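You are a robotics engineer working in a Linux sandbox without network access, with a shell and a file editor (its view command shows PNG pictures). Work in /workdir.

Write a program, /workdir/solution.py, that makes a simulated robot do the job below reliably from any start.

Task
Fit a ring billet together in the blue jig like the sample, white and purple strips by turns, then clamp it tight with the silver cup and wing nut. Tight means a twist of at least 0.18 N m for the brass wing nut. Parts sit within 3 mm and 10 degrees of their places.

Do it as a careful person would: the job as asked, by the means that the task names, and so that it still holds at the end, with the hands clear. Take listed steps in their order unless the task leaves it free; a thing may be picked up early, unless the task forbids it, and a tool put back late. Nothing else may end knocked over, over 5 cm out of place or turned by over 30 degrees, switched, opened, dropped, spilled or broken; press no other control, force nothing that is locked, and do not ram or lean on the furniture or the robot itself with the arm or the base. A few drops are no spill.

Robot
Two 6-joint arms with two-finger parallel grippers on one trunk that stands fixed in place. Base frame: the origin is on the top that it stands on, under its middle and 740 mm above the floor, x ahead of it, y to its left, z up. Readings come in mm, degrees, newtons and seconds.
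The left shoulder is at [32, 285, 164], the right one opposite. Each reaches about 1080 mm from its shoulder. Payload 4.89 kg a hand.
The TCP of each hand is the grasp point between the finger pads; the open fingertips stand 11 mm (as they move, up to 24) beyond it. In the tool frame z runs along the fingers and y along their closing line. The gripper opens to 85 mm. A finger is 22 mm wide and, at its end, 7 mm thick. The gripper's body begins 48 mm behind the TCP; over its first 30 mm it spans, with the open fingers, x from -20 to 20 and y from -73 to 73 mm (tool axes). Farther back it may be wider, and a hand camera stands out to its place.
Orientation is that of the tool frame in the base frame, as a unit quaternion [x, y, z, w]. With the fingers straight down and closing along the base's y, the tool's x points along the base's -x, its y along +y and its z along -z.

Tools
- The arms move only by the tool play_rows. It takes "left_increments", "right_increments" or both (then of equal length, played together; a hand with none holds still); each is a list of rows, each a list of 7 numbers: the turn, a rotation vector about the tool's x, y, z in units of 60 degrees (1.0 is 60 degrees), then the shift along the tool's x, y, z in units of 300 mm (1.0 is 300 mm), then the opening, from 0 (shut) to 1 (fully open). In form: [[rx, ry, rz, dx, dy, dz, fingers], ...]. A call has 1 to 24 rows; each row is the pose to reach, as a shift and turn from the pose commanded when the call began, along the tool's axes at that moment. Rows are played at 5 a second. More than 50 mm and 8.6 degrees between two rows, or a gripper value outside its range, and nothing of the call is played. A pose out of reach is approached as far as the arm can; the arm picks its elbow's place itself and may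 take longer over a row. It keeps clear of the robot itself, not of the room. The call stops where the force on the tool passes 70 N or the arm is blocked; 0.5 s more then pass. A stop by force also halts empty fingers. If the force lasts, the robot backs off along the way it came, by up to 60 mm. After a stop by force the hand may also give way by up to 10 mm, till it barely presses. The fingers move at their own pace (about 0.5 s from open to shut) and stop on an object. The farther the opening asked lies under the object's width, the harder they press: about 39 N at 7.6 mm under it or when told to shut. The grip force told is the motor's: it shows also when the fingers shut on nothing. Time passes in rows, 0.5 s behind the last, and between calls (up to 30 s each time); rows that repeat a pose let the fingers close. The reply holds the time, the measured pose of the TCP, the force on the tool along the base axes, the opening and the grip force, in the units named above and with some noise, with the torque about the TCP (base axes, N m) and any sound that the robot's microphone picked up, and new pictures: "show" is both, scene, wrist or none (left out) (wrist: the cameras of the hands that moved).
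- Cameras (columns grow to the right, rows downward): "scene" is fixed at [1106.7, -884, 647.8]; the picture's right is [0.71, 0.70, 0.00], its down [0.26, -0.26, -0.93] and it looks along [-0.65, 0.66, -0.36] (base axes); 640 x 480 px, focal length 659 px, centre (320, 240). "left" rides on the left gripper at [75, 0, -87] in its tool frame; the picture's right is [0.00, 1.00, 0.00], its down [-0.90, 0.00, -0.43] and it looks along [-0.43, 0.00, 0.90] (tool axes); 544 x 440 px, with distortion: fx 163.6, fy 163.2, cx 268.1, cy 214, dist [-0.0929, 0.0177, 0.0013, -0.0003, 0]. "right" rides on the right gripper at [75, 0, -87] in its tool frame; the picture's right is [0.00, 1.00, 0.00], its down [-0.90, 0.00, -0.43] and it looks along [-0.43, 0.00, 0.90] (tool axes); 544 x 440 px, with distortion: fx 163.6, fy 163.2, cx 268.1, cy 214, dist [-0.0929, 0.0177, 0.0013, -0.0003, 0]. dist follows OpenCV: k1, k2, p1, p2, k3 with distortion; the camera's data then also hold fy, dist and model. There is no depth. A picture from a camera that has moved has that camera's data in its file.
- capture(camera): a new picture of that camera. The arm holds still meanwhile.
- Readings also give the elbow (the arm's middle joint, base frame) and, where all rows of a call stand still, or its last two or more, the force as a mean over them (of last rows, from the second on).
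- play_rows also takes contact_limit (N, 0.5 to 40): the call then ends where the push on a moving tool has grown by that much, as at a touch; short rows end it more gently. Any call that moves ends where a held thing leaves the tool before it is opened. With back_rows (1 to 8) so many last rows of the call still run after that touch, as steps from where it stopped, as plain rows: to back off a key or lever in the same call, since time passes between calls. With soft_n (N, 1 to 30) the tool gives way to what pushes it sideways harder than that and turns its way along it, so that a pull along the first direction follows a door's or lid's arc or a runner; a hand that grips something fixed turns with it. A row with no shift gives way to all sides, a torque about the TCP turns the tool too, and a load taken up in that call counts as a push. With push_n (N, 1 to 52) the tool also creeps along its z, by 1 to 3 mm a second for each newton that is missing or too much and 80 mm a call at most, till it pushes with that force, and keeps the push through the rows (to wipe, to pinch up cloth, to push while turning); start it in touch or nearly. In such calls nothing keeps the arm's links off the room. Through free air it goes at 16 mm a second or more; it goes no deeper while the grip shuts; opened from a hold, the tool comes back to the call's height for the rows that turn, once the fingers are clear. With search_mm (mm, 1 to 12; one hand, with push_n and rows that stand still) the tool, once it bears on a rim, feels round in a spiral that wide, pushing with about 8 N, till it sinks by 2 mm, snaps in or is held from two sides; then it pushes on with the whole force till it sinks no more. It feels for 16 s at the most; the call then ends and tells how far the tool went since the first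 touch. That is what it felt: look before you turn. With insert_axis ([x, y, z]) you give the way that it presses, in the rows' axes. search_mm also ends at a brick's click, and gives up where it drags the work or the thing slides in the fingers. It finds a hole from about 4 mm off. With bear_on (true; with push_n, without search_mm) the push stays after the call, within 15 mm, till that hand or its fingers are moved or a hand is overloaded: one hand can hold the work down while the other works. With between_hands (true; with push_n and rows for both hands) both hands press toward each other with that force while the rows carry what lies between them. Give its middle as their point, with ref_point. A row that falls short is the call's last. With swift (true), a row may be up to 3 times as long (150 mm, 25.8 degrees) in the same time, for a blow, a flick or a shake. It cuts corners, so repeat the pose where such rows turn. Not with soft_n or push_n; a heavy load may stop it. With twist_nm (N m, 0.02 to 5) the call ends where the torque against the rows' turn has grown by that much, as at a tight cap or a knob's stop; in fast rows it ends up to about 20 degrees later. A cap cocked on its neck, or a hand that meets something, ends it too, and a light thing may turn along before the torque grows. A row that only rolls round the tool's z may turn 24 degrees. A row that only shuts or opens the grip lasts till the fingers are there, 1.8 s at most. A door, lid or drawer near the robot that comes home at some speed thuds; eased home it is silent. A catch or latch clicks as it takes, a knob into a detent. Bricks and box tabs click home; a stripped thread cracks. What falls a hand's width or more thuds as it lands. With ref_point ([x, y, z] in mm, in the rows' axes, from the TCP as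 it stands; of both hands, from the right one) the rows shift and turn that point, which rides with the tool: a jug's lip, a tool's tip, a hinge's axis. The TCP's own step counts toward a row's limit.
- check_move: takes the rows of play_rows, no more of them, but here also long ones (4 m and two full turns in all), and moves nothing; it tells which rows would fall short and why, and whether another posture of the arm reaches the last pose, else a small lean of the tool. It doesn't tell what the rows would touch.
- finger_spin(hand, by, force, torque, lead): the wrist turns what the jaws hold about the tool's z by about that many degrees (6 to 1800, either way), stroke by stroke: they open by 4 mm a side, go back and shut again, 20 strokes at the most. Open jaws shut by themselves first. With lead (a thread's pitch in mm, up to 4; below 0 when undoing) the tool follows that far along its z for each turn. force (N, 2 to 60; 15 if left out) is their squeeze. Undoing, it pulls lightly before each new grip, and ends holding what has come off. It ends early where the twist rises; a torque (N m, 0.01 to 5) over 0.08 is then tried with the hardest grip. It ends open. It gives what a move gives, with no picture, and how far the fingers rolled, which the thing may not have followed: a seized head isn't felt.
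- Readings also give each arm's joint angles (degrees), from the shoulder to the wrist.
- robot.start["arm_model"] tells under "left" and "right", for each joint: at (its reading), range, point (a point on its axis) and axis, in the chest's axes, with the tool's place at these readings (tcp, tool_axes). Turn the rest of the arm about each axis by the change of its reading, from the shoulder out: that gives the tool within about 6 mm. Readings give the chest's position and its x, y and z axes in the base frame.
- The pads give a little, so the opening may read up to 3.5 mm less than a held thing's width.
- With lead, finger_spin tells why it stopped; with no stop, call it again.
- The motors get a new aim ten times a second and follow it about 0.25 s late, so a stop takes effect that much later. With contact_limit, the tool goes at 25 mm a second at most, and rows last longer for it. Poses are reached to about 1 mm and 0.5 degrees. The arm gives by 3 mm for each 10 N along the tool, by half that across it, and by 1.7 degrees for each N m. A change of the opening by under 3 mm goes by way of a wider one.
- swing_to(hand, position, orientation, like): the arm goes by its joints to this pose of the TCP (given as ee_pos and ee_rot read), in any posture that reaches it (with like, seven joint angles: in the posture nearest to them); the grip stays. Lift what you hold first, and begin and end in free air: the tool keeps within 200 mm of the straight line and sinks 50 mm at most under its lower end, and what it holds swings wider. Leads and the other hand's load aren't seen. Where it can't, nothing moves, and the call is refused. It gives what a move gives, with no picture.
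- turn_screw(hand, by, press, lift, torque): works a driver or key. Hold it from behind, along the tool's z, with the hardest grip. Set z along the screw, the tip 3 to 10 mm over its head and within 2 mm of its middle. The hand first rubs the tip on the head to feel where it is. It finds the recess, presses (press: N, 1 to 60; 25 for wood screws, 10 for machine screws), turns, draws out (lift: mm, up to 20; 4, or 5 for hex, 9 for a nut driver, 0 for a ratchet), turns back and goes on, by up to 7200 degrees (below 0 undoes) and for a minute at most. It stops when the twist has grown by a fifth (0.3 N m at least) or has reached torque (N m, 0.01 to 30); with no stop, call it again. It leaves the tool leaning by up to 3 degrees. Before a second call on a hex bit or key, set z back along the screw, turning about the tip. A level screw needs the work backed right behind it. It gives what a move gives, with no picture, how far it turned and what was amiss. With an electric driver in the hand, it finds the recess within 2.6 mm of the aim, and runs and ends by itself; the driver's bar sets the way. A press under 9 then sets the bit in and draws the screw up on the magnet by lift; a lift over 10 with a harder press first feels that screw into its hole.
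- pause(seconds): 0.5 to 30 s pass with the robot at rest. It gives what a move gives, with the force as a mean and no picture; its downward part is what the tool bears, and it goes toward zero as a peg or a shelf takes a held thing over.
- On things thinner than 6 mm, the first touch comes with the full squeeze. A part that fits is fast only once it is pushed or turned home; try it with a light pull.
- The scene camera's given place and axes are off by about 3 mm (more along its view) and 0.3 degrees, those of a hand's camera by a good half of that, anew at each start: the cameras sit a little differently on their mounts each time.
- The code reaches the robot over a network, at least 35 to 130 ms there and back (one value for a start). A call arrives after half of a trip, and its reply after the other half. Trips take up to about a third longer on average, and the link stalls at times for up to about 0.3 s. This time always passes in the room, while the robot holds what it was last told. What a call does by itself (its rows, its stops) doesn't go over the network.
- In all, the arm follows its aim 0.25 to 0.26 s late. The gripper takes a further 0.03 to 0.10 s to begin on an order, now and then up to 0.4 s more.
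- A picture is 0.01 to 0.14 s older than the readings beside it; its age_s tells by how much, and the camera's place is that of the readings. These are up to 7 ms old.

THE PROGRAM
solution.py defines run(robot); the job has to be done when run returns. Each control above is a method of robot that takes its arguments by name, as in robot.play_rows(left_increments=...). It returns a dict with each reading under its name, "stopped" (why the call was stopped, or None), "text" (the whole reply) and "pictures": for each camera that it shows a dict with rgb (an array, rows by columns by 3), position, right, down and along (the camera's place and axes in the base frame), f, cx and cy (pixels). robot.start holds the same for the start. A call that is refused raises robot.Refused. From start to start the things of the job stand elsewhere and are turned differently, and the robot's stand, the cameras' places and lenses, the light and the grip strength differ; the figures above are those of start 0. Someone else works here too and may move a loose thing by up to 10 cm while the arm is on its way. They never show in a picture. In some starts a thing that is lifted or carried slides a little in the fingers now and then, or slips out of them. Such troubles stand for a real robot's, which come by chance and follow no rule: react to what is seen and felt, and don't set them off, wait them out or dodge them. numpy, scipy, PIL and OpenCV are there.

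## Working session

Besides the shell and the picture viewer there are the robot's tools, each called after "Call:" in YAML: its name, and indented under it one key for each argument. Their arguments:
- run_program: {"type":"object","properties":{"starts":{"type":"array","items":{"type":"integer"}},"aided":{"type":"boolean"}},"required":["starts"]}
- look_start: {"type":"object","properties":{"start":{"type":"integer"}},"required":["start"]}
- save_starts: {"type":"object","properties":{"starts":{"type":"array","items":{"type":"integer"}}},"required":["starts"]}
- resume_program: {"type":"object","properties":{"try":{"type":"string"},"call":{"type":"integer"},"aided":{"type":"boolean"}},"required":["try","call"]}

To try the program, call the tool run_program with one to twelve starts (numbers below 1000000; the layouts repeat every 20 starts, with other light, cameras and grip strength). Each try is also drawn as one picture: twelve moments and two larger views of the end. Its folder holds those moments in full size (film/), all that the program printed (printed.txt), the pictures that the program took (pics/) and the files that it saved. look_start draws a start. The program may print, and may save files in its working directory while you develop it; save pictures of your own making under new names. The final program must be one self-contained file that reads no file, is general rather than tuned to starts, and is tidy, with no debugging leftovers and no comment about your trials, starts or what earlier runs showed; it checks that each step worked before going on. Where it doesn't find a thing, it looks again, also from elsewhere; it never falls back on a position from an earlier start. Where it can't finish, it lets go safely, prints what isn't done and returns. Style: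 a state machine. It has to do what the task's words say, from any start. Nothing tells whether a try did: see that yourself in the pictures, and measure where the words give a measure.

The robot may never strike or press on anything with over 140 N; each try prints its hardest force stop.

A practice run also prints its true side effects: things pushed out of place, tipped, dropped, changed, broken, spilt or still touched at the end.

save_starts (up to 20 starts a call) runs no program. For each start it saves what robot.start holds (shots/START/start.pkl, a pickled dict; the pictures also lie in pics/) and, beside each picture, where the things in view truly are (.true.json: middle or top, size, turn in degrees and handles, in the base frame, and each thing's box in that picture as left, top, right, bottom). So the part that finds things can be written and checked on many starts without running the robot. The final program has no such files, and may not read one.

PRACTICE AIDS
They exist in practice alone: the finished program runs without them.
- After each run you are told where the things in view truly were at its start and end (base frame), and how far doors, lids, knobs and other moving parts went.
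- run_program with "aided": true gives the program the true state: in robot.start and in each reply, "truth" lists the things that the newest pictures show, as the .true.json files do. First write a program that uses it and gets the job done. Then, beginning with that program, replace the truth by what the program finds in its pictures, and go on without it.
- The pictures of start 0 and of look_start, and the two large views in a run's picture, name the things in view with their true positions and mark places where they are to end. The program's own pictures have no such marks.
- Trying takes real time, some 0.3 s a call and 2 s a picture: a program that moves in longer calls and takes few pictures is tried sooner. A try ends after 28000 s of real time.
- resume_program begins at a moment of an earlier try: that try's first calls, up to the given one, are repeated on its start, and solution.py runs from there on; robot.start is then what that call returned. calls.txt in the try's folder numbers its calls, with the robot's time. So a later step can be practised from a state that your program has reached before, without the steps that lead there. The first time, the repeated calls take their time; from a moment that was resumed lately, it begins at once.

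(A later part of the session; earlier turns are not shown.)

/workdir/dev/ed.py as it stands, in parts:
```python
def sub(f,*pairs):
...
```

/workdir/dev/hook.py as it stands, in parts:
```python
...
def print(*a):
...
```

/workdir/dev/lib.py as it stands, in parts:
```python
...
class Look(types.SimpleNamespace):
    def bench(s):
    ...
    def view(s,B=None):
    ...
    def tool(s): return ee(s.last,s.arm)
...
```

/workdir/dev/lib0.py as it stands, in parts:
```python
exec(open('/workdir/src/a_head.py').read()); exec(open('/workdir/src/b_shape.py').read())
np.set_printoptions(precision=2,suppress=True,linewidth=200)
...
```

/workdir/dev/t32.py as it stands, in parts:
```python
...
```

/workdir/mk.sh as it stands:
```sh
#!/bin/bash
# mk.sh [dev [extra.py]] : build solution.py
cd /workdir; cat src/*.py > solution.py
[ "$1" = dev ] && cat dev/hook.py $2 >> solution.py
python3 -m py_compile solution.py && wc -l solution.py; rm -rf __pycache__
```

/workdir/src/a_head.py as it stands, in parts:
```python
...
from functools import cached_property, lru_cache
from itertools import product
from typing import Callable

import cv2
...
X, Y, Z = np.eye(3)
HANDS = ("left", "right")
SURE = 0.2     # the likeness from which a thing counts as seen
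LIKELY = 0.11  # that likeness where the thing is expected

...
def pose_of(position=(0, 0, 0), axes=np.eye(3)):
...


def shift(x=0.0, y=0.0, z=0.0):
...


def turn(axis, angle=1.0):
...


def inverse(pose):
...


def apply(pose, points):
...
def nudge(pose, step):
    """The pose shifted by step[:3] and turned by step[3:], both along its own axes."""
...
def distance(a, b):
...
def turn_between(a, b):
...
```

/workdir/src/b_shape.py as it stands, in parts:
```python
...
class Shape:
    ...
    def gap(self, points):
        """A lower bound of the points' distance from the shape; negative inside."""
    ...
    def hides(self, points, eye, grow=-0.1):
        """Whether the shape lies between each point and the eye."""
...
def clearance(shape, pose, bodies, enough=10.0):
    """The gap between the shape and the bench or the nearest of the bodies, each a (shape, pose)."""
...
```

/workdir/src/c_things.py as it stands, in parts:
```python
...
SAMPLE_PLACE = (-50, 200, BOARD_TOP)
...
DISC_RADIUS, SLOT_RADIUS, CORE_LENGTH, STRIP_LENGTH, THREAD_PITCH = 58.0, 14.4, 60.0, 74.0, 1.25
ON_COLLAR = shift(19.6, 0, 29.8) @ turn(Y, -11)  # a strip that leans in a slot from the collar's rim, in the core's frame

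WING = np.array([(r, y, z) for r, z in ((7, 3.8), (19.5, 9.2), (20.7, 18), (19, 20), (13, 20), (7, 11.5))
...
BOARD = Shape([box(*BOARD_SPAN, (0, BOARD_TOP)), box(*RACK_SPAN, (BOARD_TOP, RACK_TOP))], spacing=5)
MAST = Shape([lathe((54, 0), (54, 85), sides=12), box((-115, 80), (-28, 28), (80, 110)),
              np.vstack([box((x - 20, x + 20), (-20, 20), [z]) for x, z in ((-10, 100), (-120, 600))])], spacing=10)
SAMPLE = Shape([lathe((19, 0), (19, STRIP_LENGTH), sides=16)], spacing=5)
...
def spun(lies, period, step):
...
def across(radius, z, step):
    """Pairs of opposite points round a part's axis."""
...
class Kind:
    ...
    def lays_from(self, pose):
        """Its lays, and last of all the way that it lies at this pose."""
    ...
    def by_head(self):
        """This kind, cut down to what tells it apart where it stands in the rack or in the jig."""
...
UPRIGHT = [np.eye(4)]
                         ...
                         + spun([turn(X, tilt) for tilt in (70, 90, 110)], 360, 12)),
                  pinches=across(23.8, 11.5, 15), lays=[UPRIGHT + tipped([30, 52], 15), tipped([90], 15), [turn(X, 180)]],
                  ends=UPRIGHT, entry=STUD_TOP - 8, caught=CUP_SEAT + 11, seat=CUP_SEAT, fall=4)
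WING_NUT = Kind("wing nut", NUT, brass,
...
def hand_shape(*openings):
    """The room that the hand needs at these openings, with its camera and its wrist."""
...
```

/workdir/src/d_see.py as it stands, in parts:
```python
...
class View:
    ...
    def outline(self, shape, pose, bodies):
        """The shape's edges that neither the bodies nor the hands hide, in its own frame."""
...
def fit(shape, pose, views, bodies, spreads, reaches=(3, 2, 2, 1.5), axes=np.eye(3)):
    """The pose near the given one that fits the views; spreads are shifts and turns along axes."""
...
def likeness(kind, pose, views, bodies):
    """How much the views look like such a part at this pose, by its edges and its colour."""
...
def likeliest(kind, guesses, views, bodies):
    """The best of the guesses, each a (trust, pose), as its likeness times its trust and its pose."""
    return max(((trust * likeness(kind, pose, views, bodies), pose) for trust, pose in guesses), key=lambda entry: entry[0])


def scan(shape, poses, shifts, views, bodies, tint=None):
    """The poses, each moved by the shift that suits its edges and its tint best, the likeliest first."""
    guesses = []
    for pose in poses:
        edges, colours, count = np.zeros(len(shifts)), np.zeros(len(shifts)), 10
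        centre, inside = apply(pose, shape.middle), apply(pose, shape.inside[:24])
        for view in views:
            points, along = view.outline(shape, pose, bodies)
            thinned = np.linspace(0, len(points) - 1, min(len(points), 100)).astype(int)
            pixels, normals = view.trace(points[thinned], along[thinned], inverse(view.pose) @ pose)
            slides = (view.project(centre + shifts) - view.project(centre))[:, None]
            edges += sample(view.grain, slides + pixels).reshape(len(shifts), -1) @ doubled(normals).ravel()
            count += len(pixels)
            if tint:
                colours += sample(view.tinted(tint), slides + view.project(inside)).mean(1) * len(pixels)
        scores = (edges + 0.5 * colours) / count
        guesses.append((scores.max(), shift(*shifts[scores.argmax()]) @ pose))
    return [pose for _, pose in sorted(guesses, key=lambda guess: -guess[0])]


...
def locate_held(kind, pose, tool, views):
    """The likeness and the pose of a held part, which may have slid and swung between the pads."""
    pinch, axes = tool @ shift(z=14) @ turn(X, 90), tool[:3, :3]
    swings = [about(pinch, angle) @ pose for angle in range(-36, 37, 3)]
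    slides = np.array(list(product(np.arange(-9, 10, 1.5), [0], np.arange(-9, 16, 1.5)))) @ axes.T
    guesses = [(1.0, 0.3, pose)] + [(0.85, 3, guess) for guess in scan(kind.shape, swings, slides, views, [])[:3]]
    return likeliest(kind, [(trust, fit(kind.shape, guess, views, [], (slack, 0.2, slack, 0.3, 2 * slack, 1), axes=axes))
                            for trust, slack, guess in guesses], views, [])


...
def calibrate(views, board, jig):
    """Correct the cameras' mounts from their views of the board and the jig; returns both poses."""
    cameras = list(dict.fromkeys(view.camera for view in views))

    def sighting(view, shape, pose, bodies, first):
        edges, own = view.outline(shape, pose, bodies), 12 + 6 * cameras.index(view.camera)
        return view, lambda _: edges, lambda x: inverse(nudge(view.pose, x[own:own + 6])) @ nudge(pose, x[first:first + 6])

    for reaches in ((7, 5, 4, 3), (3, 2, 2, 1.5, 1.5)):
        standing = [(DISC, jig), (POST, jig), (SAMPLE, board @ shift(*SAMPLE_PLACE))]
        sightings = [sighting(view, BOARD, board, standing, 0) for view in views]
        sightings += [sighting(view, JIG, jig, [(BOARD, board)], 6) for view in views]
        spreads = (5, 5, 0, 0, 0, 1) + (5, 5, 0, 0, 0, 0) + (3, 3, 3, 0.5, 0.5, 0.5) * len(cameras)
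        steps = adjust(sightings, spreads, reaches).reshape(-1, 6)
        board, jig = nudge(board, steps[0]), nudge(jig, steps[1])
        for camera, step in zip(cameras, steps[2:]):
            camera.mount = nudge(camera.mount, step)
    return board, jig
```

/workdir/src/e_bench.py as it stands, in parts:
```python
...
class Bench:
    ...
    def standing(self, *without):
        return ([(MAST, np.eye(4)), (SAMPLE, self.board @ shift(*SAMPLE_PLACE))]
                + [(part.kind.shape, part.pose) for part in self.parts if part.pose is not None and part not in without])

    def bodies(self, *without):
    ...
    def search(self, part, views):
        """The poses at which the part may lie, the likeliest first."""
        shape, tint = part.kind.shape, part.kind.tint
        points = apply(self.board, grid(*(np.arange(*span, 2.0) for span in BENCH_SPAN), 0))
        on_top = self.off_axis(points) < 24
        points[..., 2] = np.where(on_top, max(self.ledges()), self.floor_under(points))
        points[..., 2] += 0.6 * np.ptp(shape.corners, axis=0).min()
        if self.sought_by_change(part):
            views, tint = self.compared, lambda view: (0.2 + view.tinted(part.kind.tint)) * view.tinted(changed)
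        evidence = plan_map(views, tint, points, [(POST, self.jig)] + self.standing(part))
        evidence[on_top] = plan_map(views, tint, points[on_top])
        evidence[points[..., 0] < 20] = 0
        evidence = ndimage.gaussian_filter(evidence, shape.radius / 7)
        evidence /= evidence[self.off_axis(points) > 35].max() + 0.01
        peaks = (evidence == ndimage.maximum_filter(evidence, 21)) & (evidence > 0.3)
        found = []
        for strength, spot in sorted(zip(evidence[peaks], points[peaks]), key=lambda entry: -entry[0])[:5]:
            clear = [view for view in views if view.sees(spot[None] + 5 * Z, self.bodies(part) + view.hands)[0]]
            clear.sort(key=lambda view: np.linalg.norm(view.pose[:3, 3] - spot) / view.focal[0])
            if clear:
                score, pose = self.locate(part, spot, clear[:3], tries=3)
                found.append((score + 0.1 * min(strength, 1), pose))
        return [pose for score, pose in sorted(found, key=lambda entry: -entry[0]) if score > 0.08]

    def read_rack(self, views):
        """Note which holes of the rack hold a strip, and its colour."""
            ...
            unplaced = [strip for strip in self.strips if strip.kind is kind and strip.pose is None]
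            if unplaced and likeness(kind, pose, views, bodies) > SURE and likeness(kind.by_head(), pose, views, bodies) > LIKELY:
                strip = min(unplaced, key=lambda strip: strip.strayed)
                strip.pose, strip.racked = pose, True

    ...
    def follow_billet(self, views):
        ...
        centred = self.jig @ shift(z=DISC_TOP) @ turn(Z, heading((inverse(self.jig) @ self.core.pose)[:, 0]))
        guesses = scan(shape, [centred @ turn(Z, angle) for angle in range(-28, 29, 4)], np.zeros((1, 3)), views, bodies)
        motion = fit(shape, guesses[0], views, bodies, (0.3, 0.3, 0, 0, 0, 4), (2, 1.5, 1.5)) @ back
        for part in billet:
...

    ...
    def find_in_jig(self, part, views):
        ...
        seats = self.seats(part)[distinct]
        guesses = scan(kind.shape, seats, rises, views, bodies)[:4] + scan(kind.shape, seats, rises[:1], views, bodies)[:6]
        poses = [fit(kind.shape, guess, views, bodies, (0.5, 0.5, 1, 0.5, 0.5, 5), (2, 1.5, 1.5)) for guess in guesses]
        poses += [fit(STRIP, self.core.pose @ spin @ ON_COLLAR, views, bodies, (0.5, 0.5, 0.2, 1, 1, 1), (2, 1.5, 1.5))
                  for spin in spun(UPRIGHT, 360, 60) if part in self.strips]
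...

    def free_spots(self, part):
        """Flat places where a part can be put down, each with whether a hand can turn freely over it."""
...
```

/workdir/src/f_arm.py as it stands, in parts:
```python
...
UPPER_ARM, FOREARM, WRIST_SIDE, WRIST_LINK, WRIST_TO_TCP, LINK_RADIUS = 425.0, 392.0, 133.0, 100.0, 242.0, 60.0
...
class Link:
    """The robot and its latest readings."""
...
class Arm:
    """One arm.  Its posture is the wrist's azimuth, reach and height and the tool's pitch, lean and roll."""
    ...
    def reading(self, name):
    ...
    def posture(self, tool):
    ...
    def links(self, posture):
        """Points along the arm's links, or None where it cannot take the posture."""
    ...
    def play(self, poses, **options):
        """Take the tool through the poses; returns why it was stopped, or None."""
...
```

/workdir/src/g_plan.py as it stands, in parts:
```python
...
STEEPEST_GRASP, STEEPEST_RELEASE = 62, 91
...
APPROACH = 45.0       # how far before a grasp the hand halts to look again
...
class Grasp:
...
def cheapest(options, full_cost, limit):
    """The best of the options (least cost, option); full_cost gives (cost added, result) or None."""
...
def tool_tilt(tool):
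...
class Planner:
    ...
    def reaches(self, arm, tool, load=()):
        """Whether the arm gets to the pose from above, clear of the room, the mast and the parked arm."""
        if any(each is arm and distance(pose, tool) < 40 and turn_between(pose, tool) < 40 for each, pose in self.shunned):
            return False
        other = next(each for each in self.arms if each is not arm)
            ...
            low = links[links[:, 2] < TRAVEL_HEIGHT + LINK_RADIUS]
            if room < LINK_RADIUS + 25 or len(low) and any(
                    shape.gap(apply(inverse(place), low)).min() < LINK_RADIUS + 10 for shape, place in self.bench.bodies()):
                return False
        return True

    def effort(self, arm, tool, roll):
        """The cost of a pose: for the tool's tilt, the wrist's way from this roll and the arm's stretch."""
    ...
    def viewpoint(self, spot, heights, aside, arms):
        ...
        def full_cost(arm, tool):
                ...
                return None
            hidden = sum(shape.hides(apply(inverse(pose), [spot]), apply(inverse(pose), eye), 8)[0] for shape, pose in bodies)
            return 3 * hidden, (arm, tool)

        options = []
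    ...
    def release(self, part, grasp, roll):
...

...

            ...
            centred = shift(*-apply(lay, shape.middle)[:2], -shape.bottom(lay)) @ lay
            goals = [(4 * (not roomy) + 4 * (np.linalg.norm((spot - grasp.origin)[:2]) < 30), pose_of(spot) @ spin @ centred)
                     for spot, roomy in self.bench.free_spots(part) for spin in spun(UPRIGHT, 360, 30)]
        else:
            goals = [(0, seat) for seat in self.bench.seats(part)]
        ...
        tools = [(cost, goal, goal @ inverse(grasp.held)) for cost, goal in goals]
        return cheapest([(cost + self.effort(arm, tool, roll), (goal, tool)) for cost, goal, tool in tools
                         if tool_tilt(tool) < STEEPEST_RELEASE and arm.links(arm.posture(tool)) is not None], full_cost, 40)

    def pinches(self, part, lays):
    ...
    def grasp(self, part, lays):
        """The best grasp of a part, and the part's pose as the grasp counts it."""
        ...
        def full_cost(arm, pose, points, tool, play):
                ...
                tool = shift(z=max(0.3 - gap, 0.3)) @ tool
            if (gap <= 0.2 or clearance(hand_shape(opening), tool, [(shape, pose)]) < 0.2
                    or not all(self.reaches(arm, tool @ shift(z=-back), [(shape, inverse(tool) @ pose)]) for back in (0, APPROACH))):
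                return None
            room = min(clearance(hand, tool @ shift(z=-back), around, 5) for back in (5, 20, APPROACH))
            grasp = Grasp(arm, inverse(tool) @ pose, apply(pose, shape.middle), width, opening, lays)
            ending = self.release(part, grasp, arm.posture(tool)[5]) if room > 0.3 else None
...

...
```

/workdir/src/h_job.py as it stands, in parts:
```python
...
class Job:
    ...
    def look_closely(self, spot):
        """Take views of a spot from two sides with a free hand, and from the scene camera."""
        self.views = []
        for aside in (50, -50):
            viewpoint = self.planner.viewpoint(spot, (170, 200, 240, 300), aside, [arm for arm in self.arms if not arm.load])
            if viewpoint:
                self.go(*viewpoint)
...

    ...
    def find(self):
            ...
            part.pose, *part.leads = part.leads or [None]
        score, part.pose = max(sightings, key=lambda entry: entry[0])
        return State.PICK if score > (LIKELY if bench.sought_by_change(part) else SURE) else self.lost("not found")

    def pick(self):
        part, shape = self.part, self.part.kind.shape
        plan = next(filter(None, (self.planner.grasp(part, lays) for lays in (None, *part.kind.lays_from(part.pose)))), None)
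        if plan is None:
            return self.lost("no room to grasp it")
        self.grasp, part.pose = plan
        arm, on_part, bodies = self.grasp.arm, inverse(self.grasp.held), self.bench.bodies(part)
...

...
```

```bash
cd /workdir/dev && python3 - <<'E'
from ed import *
sub('c_things.py',('''ON_COLLAR = shift(19.6, 0, 29.8) @ turn(Y, -11)  # a strip that leans in a slot from the collar's rim, in the core's frame
''','''# In the core's frame, a strip that stands on the collar's rim and leans into a slot:
ON_COLLAR = shift(19.6, 0, 29.8) @ turn(Y, -11)
'''),
('''pinches=across(23.8, 11.5, 15), lays=''','''pinches=across(23.8, 11.5, 15),
                  lays='''))
sub('d_see.py',('''    return max(((trust * likeness(kind, pose, views, bodies), pose) for trust, pose in guesses), key=lambda entry: entry[0])''',
'''    return max(((trust * likeness(kind, pose, views, bodies), pose) for trust, pose in guesses), key=FIRST)'''),
('sorted(guesses, key=lambda guess: -guess[0])','sorted(guesses, key=FIRST, reverse=True)'),
('''    return likeliest(kind, [(trust, fit(kind.shape, guess, views, [], (slack, 0.2, slack, 0.3, 2 * slack, 1), axes=axes))
                            for trust, slack, guess in guesses], views, [])
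''','''    fitted = [(trust, fit(kind.shape, guess, views, [], (slack, 0.2, slack, 0.3, 2 * slack, 1), axes=axes))
              for trust, slack, guess in guesses]
    return likeliest(kind, fitted, views, [])
'''),
('''    def sighting(view, shape, pose, bodies, first):
        edges, own = view.outline(shape, pose, bodies), 12 + 6 * cameras.index(view.camera)
        return view, lambda _: edges, lambda x: inverse(nudge(view.pose, x[own:own + 6])) @ nudge(pose, x[first:first + 6])
''','''    def sighting(view, shape, pose, bodies, index):
        def pose_at(unknowns):
            moves = unknowns.reshape(-1, 6)
            return inverse(nudge(view.pose, moves[2 + cameras.index(view.camera)])) @ nudge(pose, moves[index])

        edges = view.outline(shape, pose, bodies)
        return view, lambda _: edges, pose_at
'''),('[(BOARD, board)], 6) for','[(BOARD, board)], 1) for'))
sub('e_bench.py',('''        return ([(MAST, np.eye(4)), (SAMPLE, self.board @ shift(*SAMPLE_PLACE))]
                + [(part.kind.shape, part.pose) for part in self.parts if part.pose is not None and part not in without])
''','''        parts = [(part.kind.shape, part.pose) for part in self.parts if part.pose is not None and part not in without]
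        return [(MAST, np.eye(4)), (SAMPLE, self.board @ shift(*SAMPLE_PLACE)), *parts]
'''),
('sorted(zip(evidence[peaks], points[peaks]), key=lambda entry: -entry[0])','sorted(zip(evidence[peaks], points[peaks]), key=FIRST, reverse=True)'),
('sorted(found, key=lambda entry: -entry[0])','sorted(found, key=FIRST, reverse=True)'),
('''            if unplaced and likeness(kind, pose, views, bodies) > SURE and likeness(kind.by_head(), pose, views, bodies) > LIKELY:
''','''            whole, head = (likeness(each, pose, views, bodies) for each in (kind, kind.by_head()))
            if unplaced and whole > SURE and head > LIKELY:
'''),
('''        guesses = scan(shape, [centred @ turn(Z, angle) for angle in range(-28, 29, 4)], np.zeros((1, 3)), views, bodies)
        motion = fit(shape, guesses[0], ''','''        turned = [centred @ turn(Z, angle) for angle in range(-28, 29, 4)]
        guess = scan(shape, turned, np.zeros((1, 3)), views, bodies)[0]
        motion = fit(shape, guess, '''),
('''        guesses = scan(kind.shape, seats, rises, views, bodies)[:4] + scan(kind.shape, seats, rises[:1], views, bodies)[:6]
''','''        guesses = scan(kind.shape, seats, rises, views, bodies)[:4]
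        guesses += scan(kind.shape, seats, rises[:1], views, bodies)[:6]
'''))
sub('a_head.py',('from itertools import product\n','from itertools import product\nfrom operator import itemgetter\n'),('HANDS = ("left", "right")\n','HANDS = ("left", "right")\nFIRST = itemgetter(0)\n'))
sub('g_plan.py',('key=lambda entry: entry[0]','key=FIRST'),
('''        if any(each is arm and distance(pose, tool) < 40 and turn_between(pose, tool) < 40 for each, pose in self.shunned):
''','''        if any(each is arm and max(distance(pose, tool), turn_between(pose, tool)) < 40 for each, pose in self.shunned):
'''),
('''            if room < LINK_RADIUS + 25 or len(low) and any(
                    shape.gap(apply(inverse(place), low)).min() < LINK_RADIUS + 10 for shape, place in self.bench.bodies()):
''','''            gaps = (shape.gap(apply(inverse(place), low)).min() for shape, place in self.bench.bodies())
            if room < LINK_RADIUS + 25 or len(low) and min(gaps) < LINK_RADIUS + 10:
'''),
('''            hidden = sum(shape.hides(apply(inverse(pose), [spot]), apply(inverse(pose), eye), 8)[0] for shape, pose in bodies)
''','''            hidden = sum(shape.hides(apply(inverse(pose), [spot]), apply(inverse(pose), eye), 8)[0]
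                         for shape, pose in bodies)
'''),
('''            goals = [(4 * (not roomy) + 4 * (np.linalg.norm((spot - grasp.origin)[:2]) < 30), pose_of(spot) @ spin @ centred)
                     for spot, roomy in self.bench.free_spots(part) for spin in spun(UPRIGHT, 360, 30)]
''','''            spots = [(4 * (not roomy) + 4 * (np.linalg.norm((spot - grasp.origin)[:2]) < 30), pose_of(spot))
                     for spot, roomy in self.bench.free_spots(part)]
            goals = [(cost, spot @ spin @ centred) for (cost, spot), spin in product(spots, spun(UPRIGHT, 360, 30))]
'''),
('''        return cheapest([(cost + self.effort(arm, tool, roll), (goal, tool)) for cost, goal, tool in tools
                         if tool_tilt(tool) < STEEPEST_RELEASE and arm.links(arm.posture(tool)) is not None], full_cost, 40)
''','''        options = [(cost + self.effort(arm, tool, roll), (goal, tool)) for cost, goal, tool in tools
                   if tool_tilt(tool) < STEEPEST_RELEASE and arm.links(arm.posture(tool)) is not None]
        return cheapest(options, full_cost, 40)
'''),
('''            if (gap <= 0.2 or clearance(hand_shape(opening), tool, [(shape, pose)]) < 0.2
                    or not all(self.reaches(arm, tool @ shift(z=-back), [(shape, inverse(tool) @ pose)]) for back in (0, APPROACH))):
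''','''            held = inverse(tool) @ pose
            if (gap <= 0.2 or clearance(hand_shape(opening), tool, [(shape, pose)]) < 0.2
                    or not all(self.reaches(arm, tool @ shift(z=-back), [(shape, held)]) for back in (0, APPROACH))):
'''),('Grasp(arm, inverse(tool) @ pose, apply','Grasp(arm, held, apply'))
sub('h_job.py',('key=lambda entry: entry[0]','key=FIRST'),
('''        self.views = []
        for aside in (50, -50):
            viewpoint = self.planner.viewpoint(spot, (170, 200, 240, 300), aside, [arm for arm in self.arms if not arm.load])
''','''        self.views, free = [], [arm for arm in self.arms if not arm.load]
        for aside in (50, -50):
            viewpoint = self.planner.viewpoint(spot, (170, 200, 240, 300), aside, free)
'''),
('''    def pick(self):
        part, shape = self.part, self.part.kind.shape
        plan = next(filter(None, (self.planner.grasp(part, lays) for lays in (None, *part.kind.lays_from(part.pose)))), None)
''','''    def pick(self):
        """Grasp and lift the part: so that it can go into the jig, or else so that it can be put down better."""
        part, shape = self.part, self.part.kind.shape
        plans = (self.planner.grasp(part, lays) for lays in (None, *part.kind.lays_from(part.pose)))
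        plan = next(filter(None, plans), None)
'''))
E
cd ..; awk 'length>120 {print FILENAME":"FNR": "length}' src/*.py; cd dev; python3 t32.py | cut -c1-100; python3 t24.py; cat replay.py | head -40
```

```text
016_start95 0.2751192059908338 [312.03 105.77  91.15] 9.874081376124321 26.619951724681407
017_start118 0.22543360532185996 [344.92 -19.88  91.12] 10.489600995933372 -103.72659726897732
017_start118 0.23484168401691347 [344.98 -20.04  91.1 ] 10.305087464806114 -103.92766076875391
left False [417.12 110.03   0.  ] True 0.47072577476501465
left False [417.12 110.03   0.  ] True 0.40085387229919434
[(array([ 277.23, -177.02,   31.  ]), np.False_), (array([297.13,  89.99,   9.  ]), np.False_), (arr
purple strip left jig=0 w=8 at [ 0.   21.47 45.19] tooltilt 30 -> goal tilt 0 lift 0 tool 60 5
purple strip left jig=0 w=8 at [ 0.   21.47 45.19] tooltilt 30 -> goal tilt 0 lift 0 tool 60 5
wing nut left jig=0 w=16 at [-3.66 -2.11 26.76] tooltilt 15 -> goal tilt 0 lift 0 tool 15 0
wing nut left jig=0 w=16 at [-3.66 -2.11 26.76] tooltilt 15 -> goal tilt 0 lift 0 tool 15 0
"""replay.py RUN : replays the run's own source with the current hook, rewriting rec.pkl with look records"""
import os; os.environ['OMP_NUM_THREADS']='1'; os.environ['OPENBLAS_NUM_THREADS']='1'
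import sys,pickle,cv2,glob,shutil
def records(f):
    with open(f,'rb') as h:
        while True:
            try: yield pickle.load(h)
            except (EOFError,pickle.UnpicklingError): return
def dec(r): return dict(r,pictures={c:dict(p,rgb=cv2.imdecode(p['rgb'],1)) for c,p in r['pictures'].items()})
class Replay:
    class Refused(Exception): pass
    def __init__(s,f): s.it=(x for x in records(f) if x[0] not in('look','pick')); s.start=dec(next(s.it)[2])
    def __getattr__(s,name):
        def f(**k):
            n,kk,r=next(s.it); assert n==name,(n,name); return dec(r)
        return f
if __name__=='__main__':
    d='/workdir/runs/'+sys.argv[1]; src=open(d+'/solution.py').read(); src=src[:src.index('# ---- dev hook')]+open('/workdir/dev/hook.py').read()
    t='/tmp/rp_'+sys.argv[1]; os.makedirs(t,exist_ok=True); os.chdir(t); open('sol.py','w').write(src); sys.path.insert(0,t); import sol
    sol.run(Replay(d+'/rec.pkl')); shutil.copy('rec.pkl',d+'/rec2.pkl')
```

```bash
cd /workdir; ./mk.sh
```

```text
1778 solution.py
```

Call:
run_program:
  starts: [200,203,205,208,211,212,214,216,218,219]

```text
start 200: the program ran to its end; ended at 592 s after 399 calls; force stops 0; side effects: none; picture: runs/018_start200/film.png
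truly, at the start (base frame, mm): blue billet jig middle [298.0, -3.0, 64.0], turned -135.0 degrees; slotted black core middle [138.0, -140.0, 30.0], turned -146.0 degrees; white maple strip middle [304.0, -195.0, 46.0], turned 90.0 degrees; purple purpleheart strip middle [304.0, -150.0, 46.0], turned 90.0 degrees; white maple strip middle [250.0, -150.0, 46.0], turned 90.0 degrees; purple purpleheart strip middle [304.0, -105.0, 46.0], turned 90.0 degrees; white maple strip middle [250.0, -105.0, 46.0], turned 90.0 degrees; purple purpleheart strip middle [250.0, -195.0, 46.0], turned 90.0 degrees; silver clamp cup middle [397.0, 172.0, 8.0], turned -118.0 degrees; brass wing nut middle [248.0, 335.0, 10.0], turned 169.0 degrees
truly, at the end (base frame, mm): blue billet jig middle [298.0, -3.0, 64.0], turned -136.0 degrees; slotted black core middle [297.0, -3.0, 55.0], turned -150.0 degrees; purple purpleheart strip middle [310.0, 5.0, 62.0], turned 121.0 degrees; purple purpleheart strip middle [298.0, -17.0, 62.0], turned 90.0 degrees; white maple strip middle [310.0, -10.0, 62.0], turned 150.0 degrees; silver clamp cup middle [297.0, -2.0, 98.0], turned -148.0 degrees; brass wing nut middle [298.0, -3.0, 116.0], turned -114.0 degrees
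core: in place
white strip: in place
purple strip: in place
white strip: in place
purple strip: in place
white strip: in place
purple strip: in place
cup: in place
wing nut: put down for a better grasp
Done: billet clamped with 0.31 N m

start 203: the program ran to its end; ended at 543 s after 359 calls; force stops 0; side effects: none; picture: runs/018_start203/film.png
truly, at the start (base frame, mm): blue billet jig middle [282.0, 110.0, 64.0], turned 90.0 degrees; slotted black core middle [407.0, 54.0, 30.0], turned -109.0 degrees; white maple strip middle [304.0, -95.0, 46.0], turned 90.0 degrees; purple purpleheart strip middle [304.0, -50.0, 46.0], turned 90.0 degrees; white maple strip middle [250.0, -50.0, 46.0], turned 90.0 degrees; purple purpleheart strip middle [304.0, -5.0, 46.0], turned 90.0 degrees; white maple strip middle [250.0, -5.0, 46.0], turned 90.0 degrees; purple purpleheart strip middle [250.0, -95.0, 46.0], turned 90.0 degrees; silver clamp cup middle [420.0, 141.0, 8.0], turned 126.0 degrees; brass wing nut middle [357.0, 361.0, 12.0], turned -80.0 degrees
truly, at the end (base frame, mm): blue billet jig middle [281.0, 110.0, 64.0], turned 89.0 degrees; slotted black core middle [282.0, 111.0, 55.0], turned -110.0 degrees; white maple strip middle [296.0, 113.0, 62.0], turned 101.0 degrees; purple purpleheart strip middle [291.0, 100.0, 62.0], turned 41.0 degrees; white maple strip middle [277.0, 97.0, 62.0], turned 160.0 degrees; silver clamp cup middle [282.0, 111.0, 98.0], turned 112.0 degrees; brass wing nut middle [281.0, 110.0, 116.0], turned -83.0 degrees
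core: in place
white strip: in place
purple strip: in place
white strip: in place
purple strip: in place
white strip: in place
purple strip: in place
cup: in place
Done: billet clamped with 0.33 N m

start 205: the program ran to its end; ended at 585 s after 409 calls; force stops 0; side effects: none; picture: runs/018_start205/film.png
truly, at the start (base frame, mm): blue billet jig middle [332.0, 60.0, 64.0], turned 90.0 degrees; slotted black core middle [193.0, 122.0, 18.0], turned 3.0 degrees; white maple strip middle [354.0, -145.0, 46.0], turned 90.0 degrees; purple purpleheart strip middle [354.0, -100.0, 46.0], turned 90.0 degrees; white maple strip middle [300.0, -100.0, 46.0], turned 90.0 degrees; purple purpleheart strip middle [354.0, -55.0, 46.0], turned 90.0 degrees; white maple strip middle [300.0, -55.0, 46.0], turned 90.0 degrees; purple purpleheart strip middle [300.0, -145.0, 46.0], turned 90.0 degrees; silver clamp cup middle [490.0, 135.0, 8.0], turned -40.0 degrees; brass wing nut middle [510.0, 216.0, 10.0], turned 85.0 degrees; glued sample billet middle [282.0, 260.0, 46.0], turned 90.0 degrees; ring billet board middle [332.0, 60.0, 16.0], turned 90.0 degrees
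truly, at the end (base frame, mm): blue billet jig middle [332.0, 60.0, 64.0], turned 89.0 degrees; slotted black core middle [332.0, 60.0, 55.0], turned 28.0 degrees; white maple strip middle [345.0, 67.0, 62.0], turned 118.0 degrees; purple purpleheart strip middle [344.0, 52.0, 62.0], turned 58.0 degrees; white maple strip middle [331.0, 45.0, 62.0], turned 87.0 degrees; silver clamp cup middle [331.0, 59.0, 98.0], turned -59.0 degrees; brass wing nut middle [332.0, 60.0, 116.0], turned -105.0 degrees
core: in place
white strip: in place
purple strip: in place
white strip: in place
purple strip: in place
white strip: in place
purple strip: in place
cup: in place
Done: billet clamped with 0.31 N m

start 208: the program ran to its end; ended at 597 s after 386 calls; force stops 0; side effects: none; picture: runs/018_start208/film.png
truly, at the start (base frame, mm): blue billet jig middle [332.0, 60.0, 64.0], turned 90.0 degrees; slotted black core middle [193.0, 99.0, 18.0], turned 6.0 degrees; white maple strip middle [354.0, -145.0, 46.0], turned 90.0 degrees; purple purpleheart strip middle [354.0, -100.0, 46.0], turned 90.0 degrees; white maple strip middle [300.0, -100.0, 46.0], turned 90.0 degrees; purple purpleheart strip middle [354.0, -55.0, 46.0], turned 90.0 degrees; white maple strip middle [300.0, -55.0, 46.0], turned 90.0 degrees; purple purpleheart strip middle [300.0, -145.0, 46.0], turned 90.0 degrees; silver clamp cup middle [420.0, 177.0, 16.0], turned -137.0 degrees; brass wing nut middle [390.0, 291.0, 19.0], turned 91.0 degrees; ring billet board middle [332.0, 60.0, 16.0], turned 90.0 degrees; glued sample billet middle [282.0, 260.0, 46.0], turned 90.0 degrees
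truly, at the end (base frame, mm): blue billet jig middle [332.0, 60.0, 64.0], turned 89.0 degrees; slotted black core middle [331.0, 60.0, 55.0], turned 27.0 degrees; white maple strip middle [344.0, 67.0, 62.0], turned 118.0 degrees; purple purpleheart strip middle [343.0, 53.0, 62.0], turned 55.0 degrees; white maple strip middle [330.0, 46.0, 62.0], turned 89.0 degrees; silver clamp cup middle [331.0, 60.0, 98.0], turned -169.0 degrees; brass wing nut middle [332.0, 60.0, 116.0], turned -93.0 degrees
core: in place
white strip: in place
purple strip: in place
white strip: in place
purple strip: in place
white strip: in place
purple strip: in place
cup: it is no longer there
cup: in place
Done: billet clamped with 0.36 N m

start 211: the program ran to its end; ended at 568 s after 402 calls; force stops 0; side effects: none; picture: runs/018_start211/film.png
truly, at the start (base frame, mm): blue billet jig middle [259.0, 81.0, 64.0], turned -8.0 degrees; slotted black core middle [265.0, 442.0, 30.0], turned -30.0 degrees; white maple strip middle [304.0, -95.0, 46.0], turned 90.0 degrees; purple purpleheart strip middle [304.0, -50.0, 46.0], turned 90.0 degrees; white maple strip middle [250.0, -50.0, 46.0], turned 90.0 degrees; purple purpleheart strip middle [304.0, -5.0, 46.0], turned 90.0 degrees; white maple strip middle [250.0, -5.0, 46.0], turned 90.0 degrees; purple purpleheart strip middle [250.0, -95.0, 46.0], turned 90.0 degrees; silver clamp cup middle [415.0, 184.0, 8.0], turned -132.0 degrees; brass wing nut middle [314.0, 306.0, 19.0], turned -89.0 degrees; ring billet board middle [282.0, 110.0, 16.0], turned 90.0 degrees; glued sample billet middle [232.0, 310.0, 46.0], turned 90.0 degrees
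truly, at the end (base frame, mm): blue billet jig middle [259.0, 81.0, 64.0], turned -16.0 degrees; slotted black core middle [259.0, 81.0, 55.0], turned -113.0 degrees; white maple strip middle [253.0, 68.0, 62.0], turned 68.0 degrees; purple purpleheart strip middle [268.0, 69.0, 62.0], turned 128.0 degrees; white maple strip middle [273.0, 83.0, 62.0], turned 97.0 degrees; silver clamp cup middle [259.0, 81.0, 98.0], turned -167.0 degrees; brass wing nut middle [259.0, 81.0, 116.0], turned -107.0 degrees
core: in place
white strip: in place
purple strip: in place
white strip: in place
purple strip: in place
white strip: in place
purple strip: in place
cup: in place
Done: billet clamped with 0.33 N m

start 212: the program ran to its end; ended at 577 s after 395 calls; force stops 0; side effects: none; picture: runs/018_start212/film.png
truly, at the start (base frame, mm): blue billet jig middle [282.0, 10.0, 64.0], turned 90.0 degrees; slotted black core middle [433.0, -117.0, 30.0], turned 24.0 degrees; white maple strip middle [304.0, -195.0, 46.0], turned 90.0 degrees; purple purpleheart strip middle [304.0, -150.0, 46.0], turned 90.0 degrees; white maple strip middle [250.0, -150.0, 46.0], turned 90.0 degrees; purple purpleheart strip middle [304.0, -105.0, 46.0], turned 90.0 degrees; white maple strip middle [250.0, -105.0, 46.0], turned 90.0 degrees; purple purpleheart strip middle [250.0, -195.0, 46.0], turned 90.0 degrees; silver clamp cup middle [333.0, 163.0, 17.0], turned -53.0 degrees; brass wing nut middle [248.0, 336.0, 10.0], turned 60.0 degrees
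truly, at the end (base frame, mm): blue billet jig middle [282.0, 10.0, 64.0], turned 89.0 degrees; slotted black core middle [282.0, 9.0, 55.0], turned 63.0 degrees; white maple strip middle [297.0, 10.0, 62.0], turned 93.0 degrees; purple purpleheart strip middle [290.0, -3.0, 62.0], turned 122.0 degrees; white maple strip middle [276.0, -3.0, 62.0], turned 62.0 degrees; silver clamp cup middle [282.0, 9.0, 98.0], turned -69.0 degrees; brass wing nut middle [282.0, 10.0, 116.0], turned 61.0 degrees
core: in place
white strip: in place
purple strip: in place
white strip: in place
purple strip: in place
white strip: in place
purple strip: in place
cup: in place
wing nut: put down for a better grasp
Done: billet clamped with 0.30 N m

start 214: the program ran to its end; ended at 606 s after 405 calls; force stops 0; side effects: none; picture: runs/018_start214/film.png
truly, at the start (base frame, mm): blue billet jig middle [353.0, 50.0, 64.0], turned -163.0 degrees; slotted black core middle [203.0, -15.0, 30.0], turned -115.0 degrees; white maple strip middle [354.0, -145.0, 46.0], turned 90.0 degrees; purple purpleheart strip middle [354.0, -100.0, 46.0], turned 90.0 degrees; white maple strip middle [300.0, -100.0, 46.0], turned 90.0 degrees; purple purpleheart strip middle [354.0, -55.0, 46.0], turned 90.0 degrees; white maple strip middle [300.0, -55.0, 46.0], turned 90.0 degrees; purple purpleheart strip middle [300.0, -145.0, 46.0], turned 90.0 degrees; silver clamp cup middle [491.0, 35.0, 8.0], turned 89.0 degrees; brass wing nut middle [426.0, 321.0, 8.0], turned -19.0 degrees; glued sample billet middle [282.0, 260.0, 46.0], turned 90.0 degrees
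truly, at the end (base frame, mm): blue billet jig middle [352.0, 50.0, 64.0], turned 170.0 degrees; slotted black core middle [352.0, 50.0, 55.0], turned -120.0 degrees; purple purpleheart strip middle [367.0, 50.0, 62.0], turned 91.0 degrees; white maple strip middle [360.0, 37.0, 62.0], turned 33.0 degrees; purple purpleheart strip middle [345.0, 38.0, 62.0], turned 150.0 degrees; silver clamp cup middle [353.0, 49.0, 98.0], turned 62.0 degrees; brass wing nut middle [352.0, 50.0, 116.0], turned -135.0 degrees
core: in place
white strip: in place
purple strip: in place
white strip: in place
purple strip: in place
white strip: in place
purple strip: in place
cup: in place
wing nut: put down for a better grasp
Done: billet clamped with 0.33 N m

start 216: the program ran to its end; ended at 762 s after 496 calls; force stops 0; side effects: none; picture: runs/018_start216/film.png
truly, at the start (base frame, mm): blue billet jig middle [269.0, -69.0, 64.0], turned -102.0 degrees; slotted black core middle [419.0, -93.0, 18.0], turned -94.0 degrees; white maple strip middle [304.0, -245.0, 46.0], turned 90.0 degrees; purple purpleheart strip middle [304.0, -200.0, 46.0], turned 90.0 degrees; white maple strip middle [250.0, -200.0, 46.0], turned 90.0 degrees; purple purpleheart strip middle [304.0, -155.0, 46.0], turned 90.0 degrees; white maple strip middle [250.0, -155.0, 46.0], turned 90.0 degrees; purple purpleheart strip middle [250.0, -245.0, 46.0], turned 90.0 degrees; silver clamp cup middle [365.0, 88.0, 17.0], turned -113.0 degrees; brass wing nut middle [295.0, 193.0, 19.0], turned 112.0 degrees; ring billet board middle [282.0, -40.0, 16.0], turned 90.0 degrees; glued sample billet middle [232.0, 160.0, 46.0], turned 90.0 degrees
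truly, at the end (base frame, mm): blue billet jig middle [269.0, -69.0, 64.0], turned -102.0 degrees; slotted black core middle [269.0, -68.0, 55.0], turned -133.0 degrees; white maple strip middle [278.0, -57.0, 62.0], turned 137.0 degrees; white maple strip middle [273.0, -82.0, 62.0], turned 106.0 degrees; purple purpleheart strip middle [283.0, -71.0, 62.0], turned 74.0 degrees; silver clamp cup middle [268.0, -68.0, 98.0], turned -143.0 degrees; brass wing nut middle [269.0, -69.0, 116.0], turned 65.0 degrees
core: in place
white strip: in place
purple strip: in place
white strip: in place
purple strip: it missed its seat
purple strip: in place
white strip: in place
purple strip: in place
cup: in place
wing nut: put down for a better grasp
wing nut: it slipped out of the fingers
wing nut: put down for a better grasp
Done: billet clamped with 0.36 N m

start 218: the program ran to its end; ended at 541 s after 376 calls; force stops 0; side effects: none; picture: runs/018_start218/film.png
truly, at the start (base frame, mm): blue billet jig middle [348.0, -8.0, 64.0], turned 37.0 degrees; slotted black core middle [211.0, 54.0, 30.0], turned -173.0 degrees; white maple strip middle [354.0, -195.0, 46.0], turned 90.0 degrees; purple purpleheart strip middle [354.0, -150.0, 46.0], turned 90.0 degrees; white maple strip middle [300.0, -150.0, 46.0], turned 90.0 degrees; purple purpleheart strip middle [354.0, -105.0, 46.0], turned 90.0 degrees; white maple strip middle [300.0, -105.0, 46.0], turned 90.0 degrees; purple purpleheart strip middle [300.0, -195.0, 46.0], turned 90.0 degrees; silver clamp cup middle [384.0, 128.0, 17.0], turned -119.0 degrees; brass wing nut middle [460.0, 109.0, 10.0], turned -151.0 degrees; glued sample billet middle [282.0, 210.0, 46.0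], turned 90.0 degrees; ring billet board middle [332.0, 10.0, 16.0], turned 90.0 degrees
truly, at the end (base frame, mm): blue billet jig middle [348.0, -9.0, 64.0], turned 28.0 degrees; slotted black core middle [348.0, -8.0, 55.0], turned -176.0 degrees; purple purpleheart strip middle [363.0, -7.0, 62.0], turned 95.0 degrees; purple purpleheart strip middle [342.0, -21.0, 62.0], turned 67.0 degrees; white maple strip middle [356.0, -20.0, 62.0], turned 127.0 degrees; silver clamp cup middle [348.0, -8.0, 98.0], turned -145.0 degrees; brass wing nut middle [348.0, -9.0, 116.0], turned -97.0 degrees
core: in place
white strip: in place
purple strip: in place
white strip: in place
purple strip: in place
white strip: in place
purple strip: in place
cup: in place
Done: billet clamped with 0.31 N m

start 219: the program ran to its end; ended at 586 s after 397 calls; force stops 0; side effects: none; picture: runs/018_start219/film.png
truly, at the start (base frame, mm): blue billet jig middle [250.0, 21.0, 64.0], turned -179.0 degrees; slotted black core middle [169.0, -124.0, 30.0], turned -42.0 degrees; white maple strip middle [304.0, -195.0, 46.0], turned 90.0 degrees; purple purpleheart strip middle [304.0, -150.0, 46.0], turned 90.0 degrees; white maple strip middle [250.0, -150.0, 46.0], turned 90.0 degrees; purple purpleheart strip middle [304.0, -105.0, 46.0], turned 90.0 degrees; white maple strip middle [250.0, -105.0, 46.0], turned 90.0 degrees; purple purpleheart strip middle [250.0, -195.0, 46.0], turned 90.0 degrees; silver clamp cup middle [361.0, 149.0, 17.0], turned 126.0 degrees; brass wing nut middle [339.0, 270.0, 9.0], turned -14.0 degrees
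truly, at the end (base frame, mm): blue billet jig middle [250.0, 21.0, 64.0], turned 144.0 degrees; slotted black core middle [250.0, 21.0, 55.0], turned -64.0 degrees; purple purpleheart strip middle [264.0, 20.0, 62.0], turned 85.0 degrees; purple purpleheart strip middle [242.0, 9.0, 62.0], turned 55.0 degrees; white maple strip middle [256.0, 8.0, 62.0], turned 116.0 degrees; silver clamp cup middle [250.0, 20.0, 98.0], turned 61.0 degrees; brass wing nut middle [250.0, 21.0, 116.0], turned 20.0 degrees
core: in place
white strip: in place
purple strip: in place
white strip: in place
purple strip: in place
white strip: in place
purple strip: in place
cup: in place
wing nut: put down for a better grasp
Done: billet clamped with 0.29 N m
```

```bash
cd /workdir; cp solution.py /tmp/sol_018.py; ls runs/018_start219; tail -22 runs/018_start219/calls.txt | cut -c1-160; for r in runs/01[23]_*; do echo $r $(grep -B3 -A12 '^TIGHTEN' $r/log.txt | grep -o -e 'Tz [-0-9.]*' -e TIGHTEN -e 'row [0-9]*' | tr '\n' ' ') strokes $(grep -c '^SCREW' $r/log.txt) $(grep -A3 '^CHECK wing' $r/log.txt | grep -o 'h=[0-9.]*'); done
```

```text
calls.txt
film
film.png
pics
printed.txt
solution.py
376 554.9 s play_rows
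377 556.4 s play_rows
378 558.0 s play_rows
379 559.5 s play_rows
380 561.1 s play_rows
381 562.7 s play_rows
382 565.0 s play_rows
383 566.5 s play_rows
384 568.1 s play_rows
385 569.6 s play_rows
386 571.2 s play_rows
387 572.8 s play_rows
388 574.3 s play_rows
389 575.9 s play_rows
390 577.6 s play_rows
391 579.1 s play_rows
392 580.4 s play_rows
393 580.4 s capture
394 581.9 s play_rows
395 581.9 s capture
396 582.0 s capture
397 586.2 s play_rows
runs/012_start41 Tz 0.09 Tz -0.03 row 3 TIGHTEN Tz 0.3 strokes 12 h=104.7
runs/012_start42 Tz 0.02 Tz 0.02 row 8 TIGHTEN Tz 0.12 Tz 0.15 Tz 0.09 Tz 0.09 Tz 0.19 Tz 0.24 Tz 0.25 Tz 0.36 strokes 11 h=103.9
runs/012_start45 Tz 0.15 Tz -0.06 row 2 TIGHTEN Tz 0.13 Tz 0.1 Tz 0.1 Tz 0.25 Tz 0.33 strokes 12 h=104.3
runs/012_start47 strokes 0
runs/013_start43 Tz 0.11 Tz 0.0 row 3 TIGHTEN Tz 0.12 Tz 0.2 Tz 0.29 Tz 0.32 strokes 12 h=104.1
runs/013_start47 Tz -0.01 Tz 0.02 row 8 TIGHTEN Tz 0.2 Tz 0.22 Tz 0.17 Tz 0.12 Tz 0.21 Tz 0.23 Tz 0.32 strokes 11 h=104.3
runs/013_start48 strokes 0
runs/013_start51 Tz -0.02 Tz -0.02 row 8 TIGHTEN Tz 0.17 Tz 0.19 Tz 0.11 Tz 0.19 Tz 0.32 strokes 11 h=104.3
runs/013_start54 Tz 0.1 Tz 0.0 row 2 TIGHTEN Tz 0.11 Tz 0.32 strokes 12 h=104.4
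runs/013_start56 Tz 0.05 Tz -0.03 row 3 TIGHTEN Tz 0.15 Tz 0.21 Tz 0.09 Tz 0.21 Tz 0.31 strokes 12 h=104.1
runs/013_start59 Tz 0.14 Tz -0.02 row 2 TIGHTEN Tz 0.1 Tz 0.31 strokes 12 h=103.8
runs/013_start60 Tz 0.03 Tz -0.03 row 3 TIGHTEN Tz 0.22 Tz 0.33 strokes 12 h=104.5
```

View /workdir/runs/018_start219/film.png

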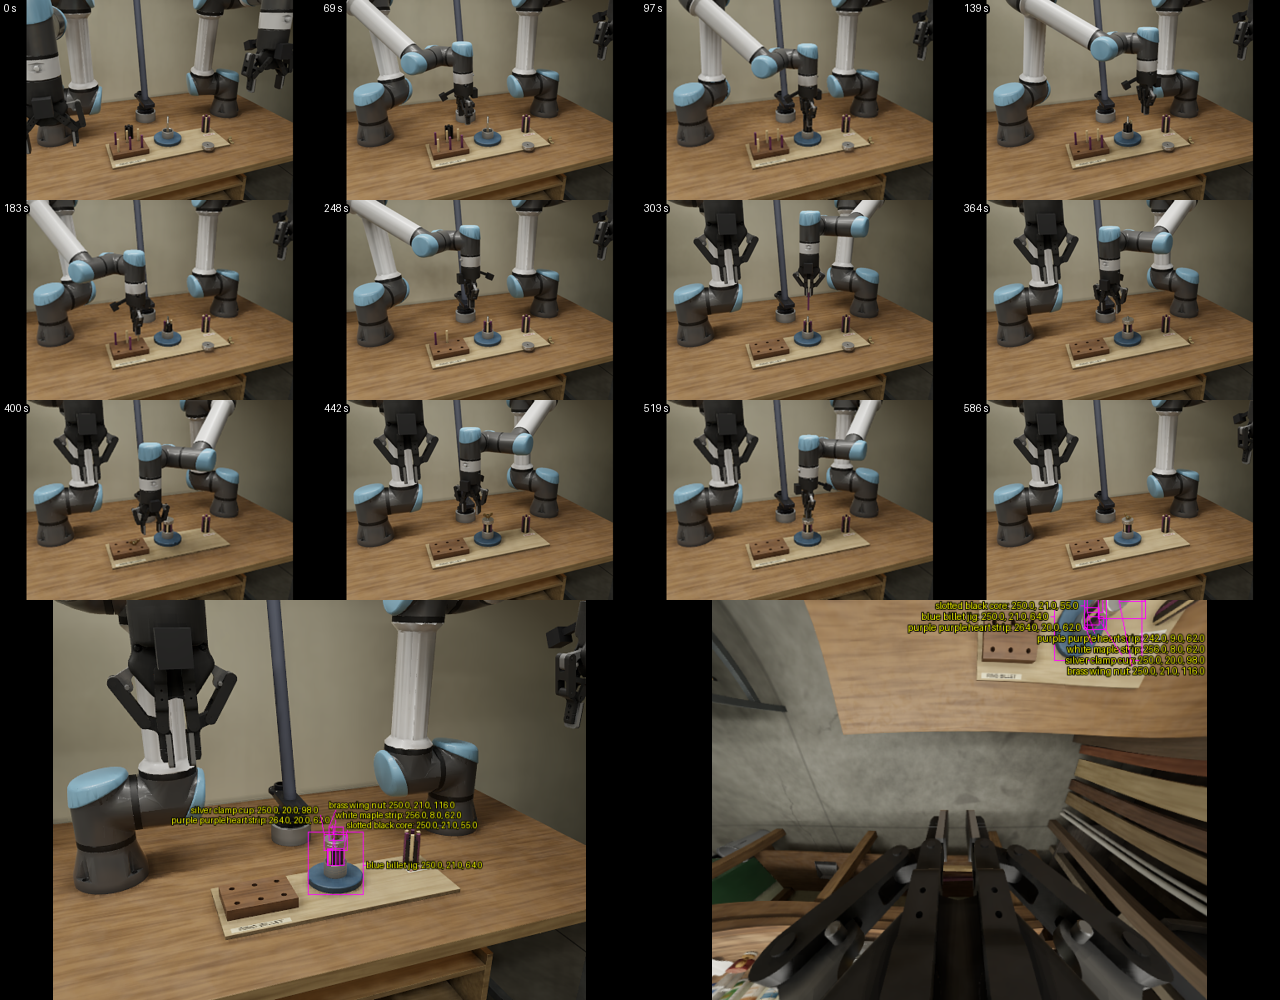

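```bash
cd /workdir && for s in 219 214 218 211 200; do echo $s; tail -48 runs/018_start$s/calls.txt | awk '{if(p) printf "%s:%.1f ", $1, $2-p; p=$2} END {print ""}'; done
```

```text
219
351:2.4 352:1.0 353:2.1 354:1.0 355:1.2 356:2.4 357:0.9 358:2.2 359:0.9 360:1.0 361:2.4 362:1.3 363:2.2 364:1.0 365:1.1 366:2.4 367:1.4 368:2.1 369:1.0 370:0.9 371:1.0 372:1.0 373:1.1 374:1.1 375:1.5 376:1.6 377:1.5 378:1.6 379:1.5 380:1.6 381:1.6 382:2.3 383:1.5 384:1.6 385:1.5 386:1.6 387:1.6 388:1.5 389:1.6 390:1.7 391:1.5 392:1.3 393:0.0 394:1.5 395:0.0 396:0.1 397:4.2 
214
359:1.2 360:2.2 361:1.0 362:1.0 363:1.1 364:1.0 365:1.2 366:2.5 367:1.5 368:2.2 369:1.0 370:1.2 371:2.5 372:1.4 373:2.2 374:1.0 375:1.1 376:1.0 377:1.0 378:1.2 379:2.5 380:1.4 381:2.2 382:1.0 383:1.2 384:1.1 385:1.6 386:1.6 387:2.4 388:1.6 389:1.6 390:1.6 391:1.6 392:1.6 393:1.6 394:1.6 395:1.7 396:1.6 397:1.6 398:1.7 399:1.6 400:1.3 401:0.1 402:1.5 403:0.1 404:0.1 405:4.1 
218
330:2.4 331:1.0 332:2.1 333:1.0 334:0.9 335:1.0 336:0.9 337:1.0 338:2.4 339:0.9 340:2.1 341:1.0 342:1.1 343:2.4 344:1.0 345:2.1 346:1.0 347:1.1 348:2.4 349:1.0 350:2.1 351:1.0 352:1.2 353:2.4 354:1.0 355:2.1 356:1.0 357:1.1 358:2.7 359:1.5 360:1.6 361:1.5 362:1.6 363:1.5 364:1.6 365:1.5 366:1.6 367:2.3 368:1.5 369:1.7 370:1.4 371:1.2 372:0.1 373:1.4 374:0.1 375:0.0 376:5.4 
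211
356:0.9 357:1.0 358:1.1 359:2.4 360:1.4 361:2.1 362:1.0 363:0.9 364:1.0 365:0.9 366:1.2 367:2.4 368:1.3 369:2.2 370:0.9 371:1.0 372:0.9 373:1.0 374:1.1 375:2.4 376:1.4 377:2.1 378:0.9 379:1.0 380:2.5 381:0.9 382:2.2 383:0.9 384:1.0 385:0.9 386:2.3 387:1.6 388:1.5 389:1.7 390:1.5 391:1.6 392:1.5 393:1.6 394:1.5 395:1.7 396:1.4 397:1.2 398:0.0 399:1.5 400:0.0 401:0.1 402:3.9 
200
353:2.3 354:1.0 355:0.9 356:1.2 357:2.5 358:1.1 359:2.2 360:1.0 361:1.0 362:1.0 363:1.2 364:2.5 365:1.4 366:2.2 367:1.0 368:0.9 369:1.0 370:1.0 371:1.2 372:2.4 373:1.6 374:2.2 375:1.0 376:1.3 377:2.4 378:1.2 379:2.3 380:1.0 381:1.0 382:0.9 383:1.2 384:1.0 385:1.6 386:1.6 387:1.5 388:1.6 389:1.6 390:1.6 391:1.6 392:1.1 393:1.4 394:1.9 395:0.1 396:1.5 397:0.1 398:0.0 399:4.3 
```

```bash
cd /workdir && cat > dev/x3.py <<'E'
def trial(robot):
    link=Link(robot); arm=min((Arm(link,h) for h in HANDS),key=lambda a:a.tool[2,3]); arm.opening=0.
    def tell(tag):
        r=link.readings; T=robot.capture(camera='scene').get('truth',[]); y=lambda n:[t['yaw'] for t in T if n in t['name']]
        _b.print(tag,'%.0f'%arm.posture(arm.tool)[5],'z',arm.tool[2,3],'Tz',arm.reading('wrist_torque')[2],'F',np.round(r.get(arm.name+'_mean force') or arm.reading('ft_force')),'w',arm.width,*y('jig'),*y('wing'))
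    tell('0')
    BODY(arm,tell,link)
E
cat > /tmp/b.py <<'E'
def BODY(arm,tell,link):
    for i in range(17): arm.play([arm.tool @ turn(Z, 5)] * 5); tell('s')
E
cat /tmp/b.py dev/x3.py > /tmp/x.py; ./mk.sh dev /tmp/x.py
```

```text
1867 solution.py
```

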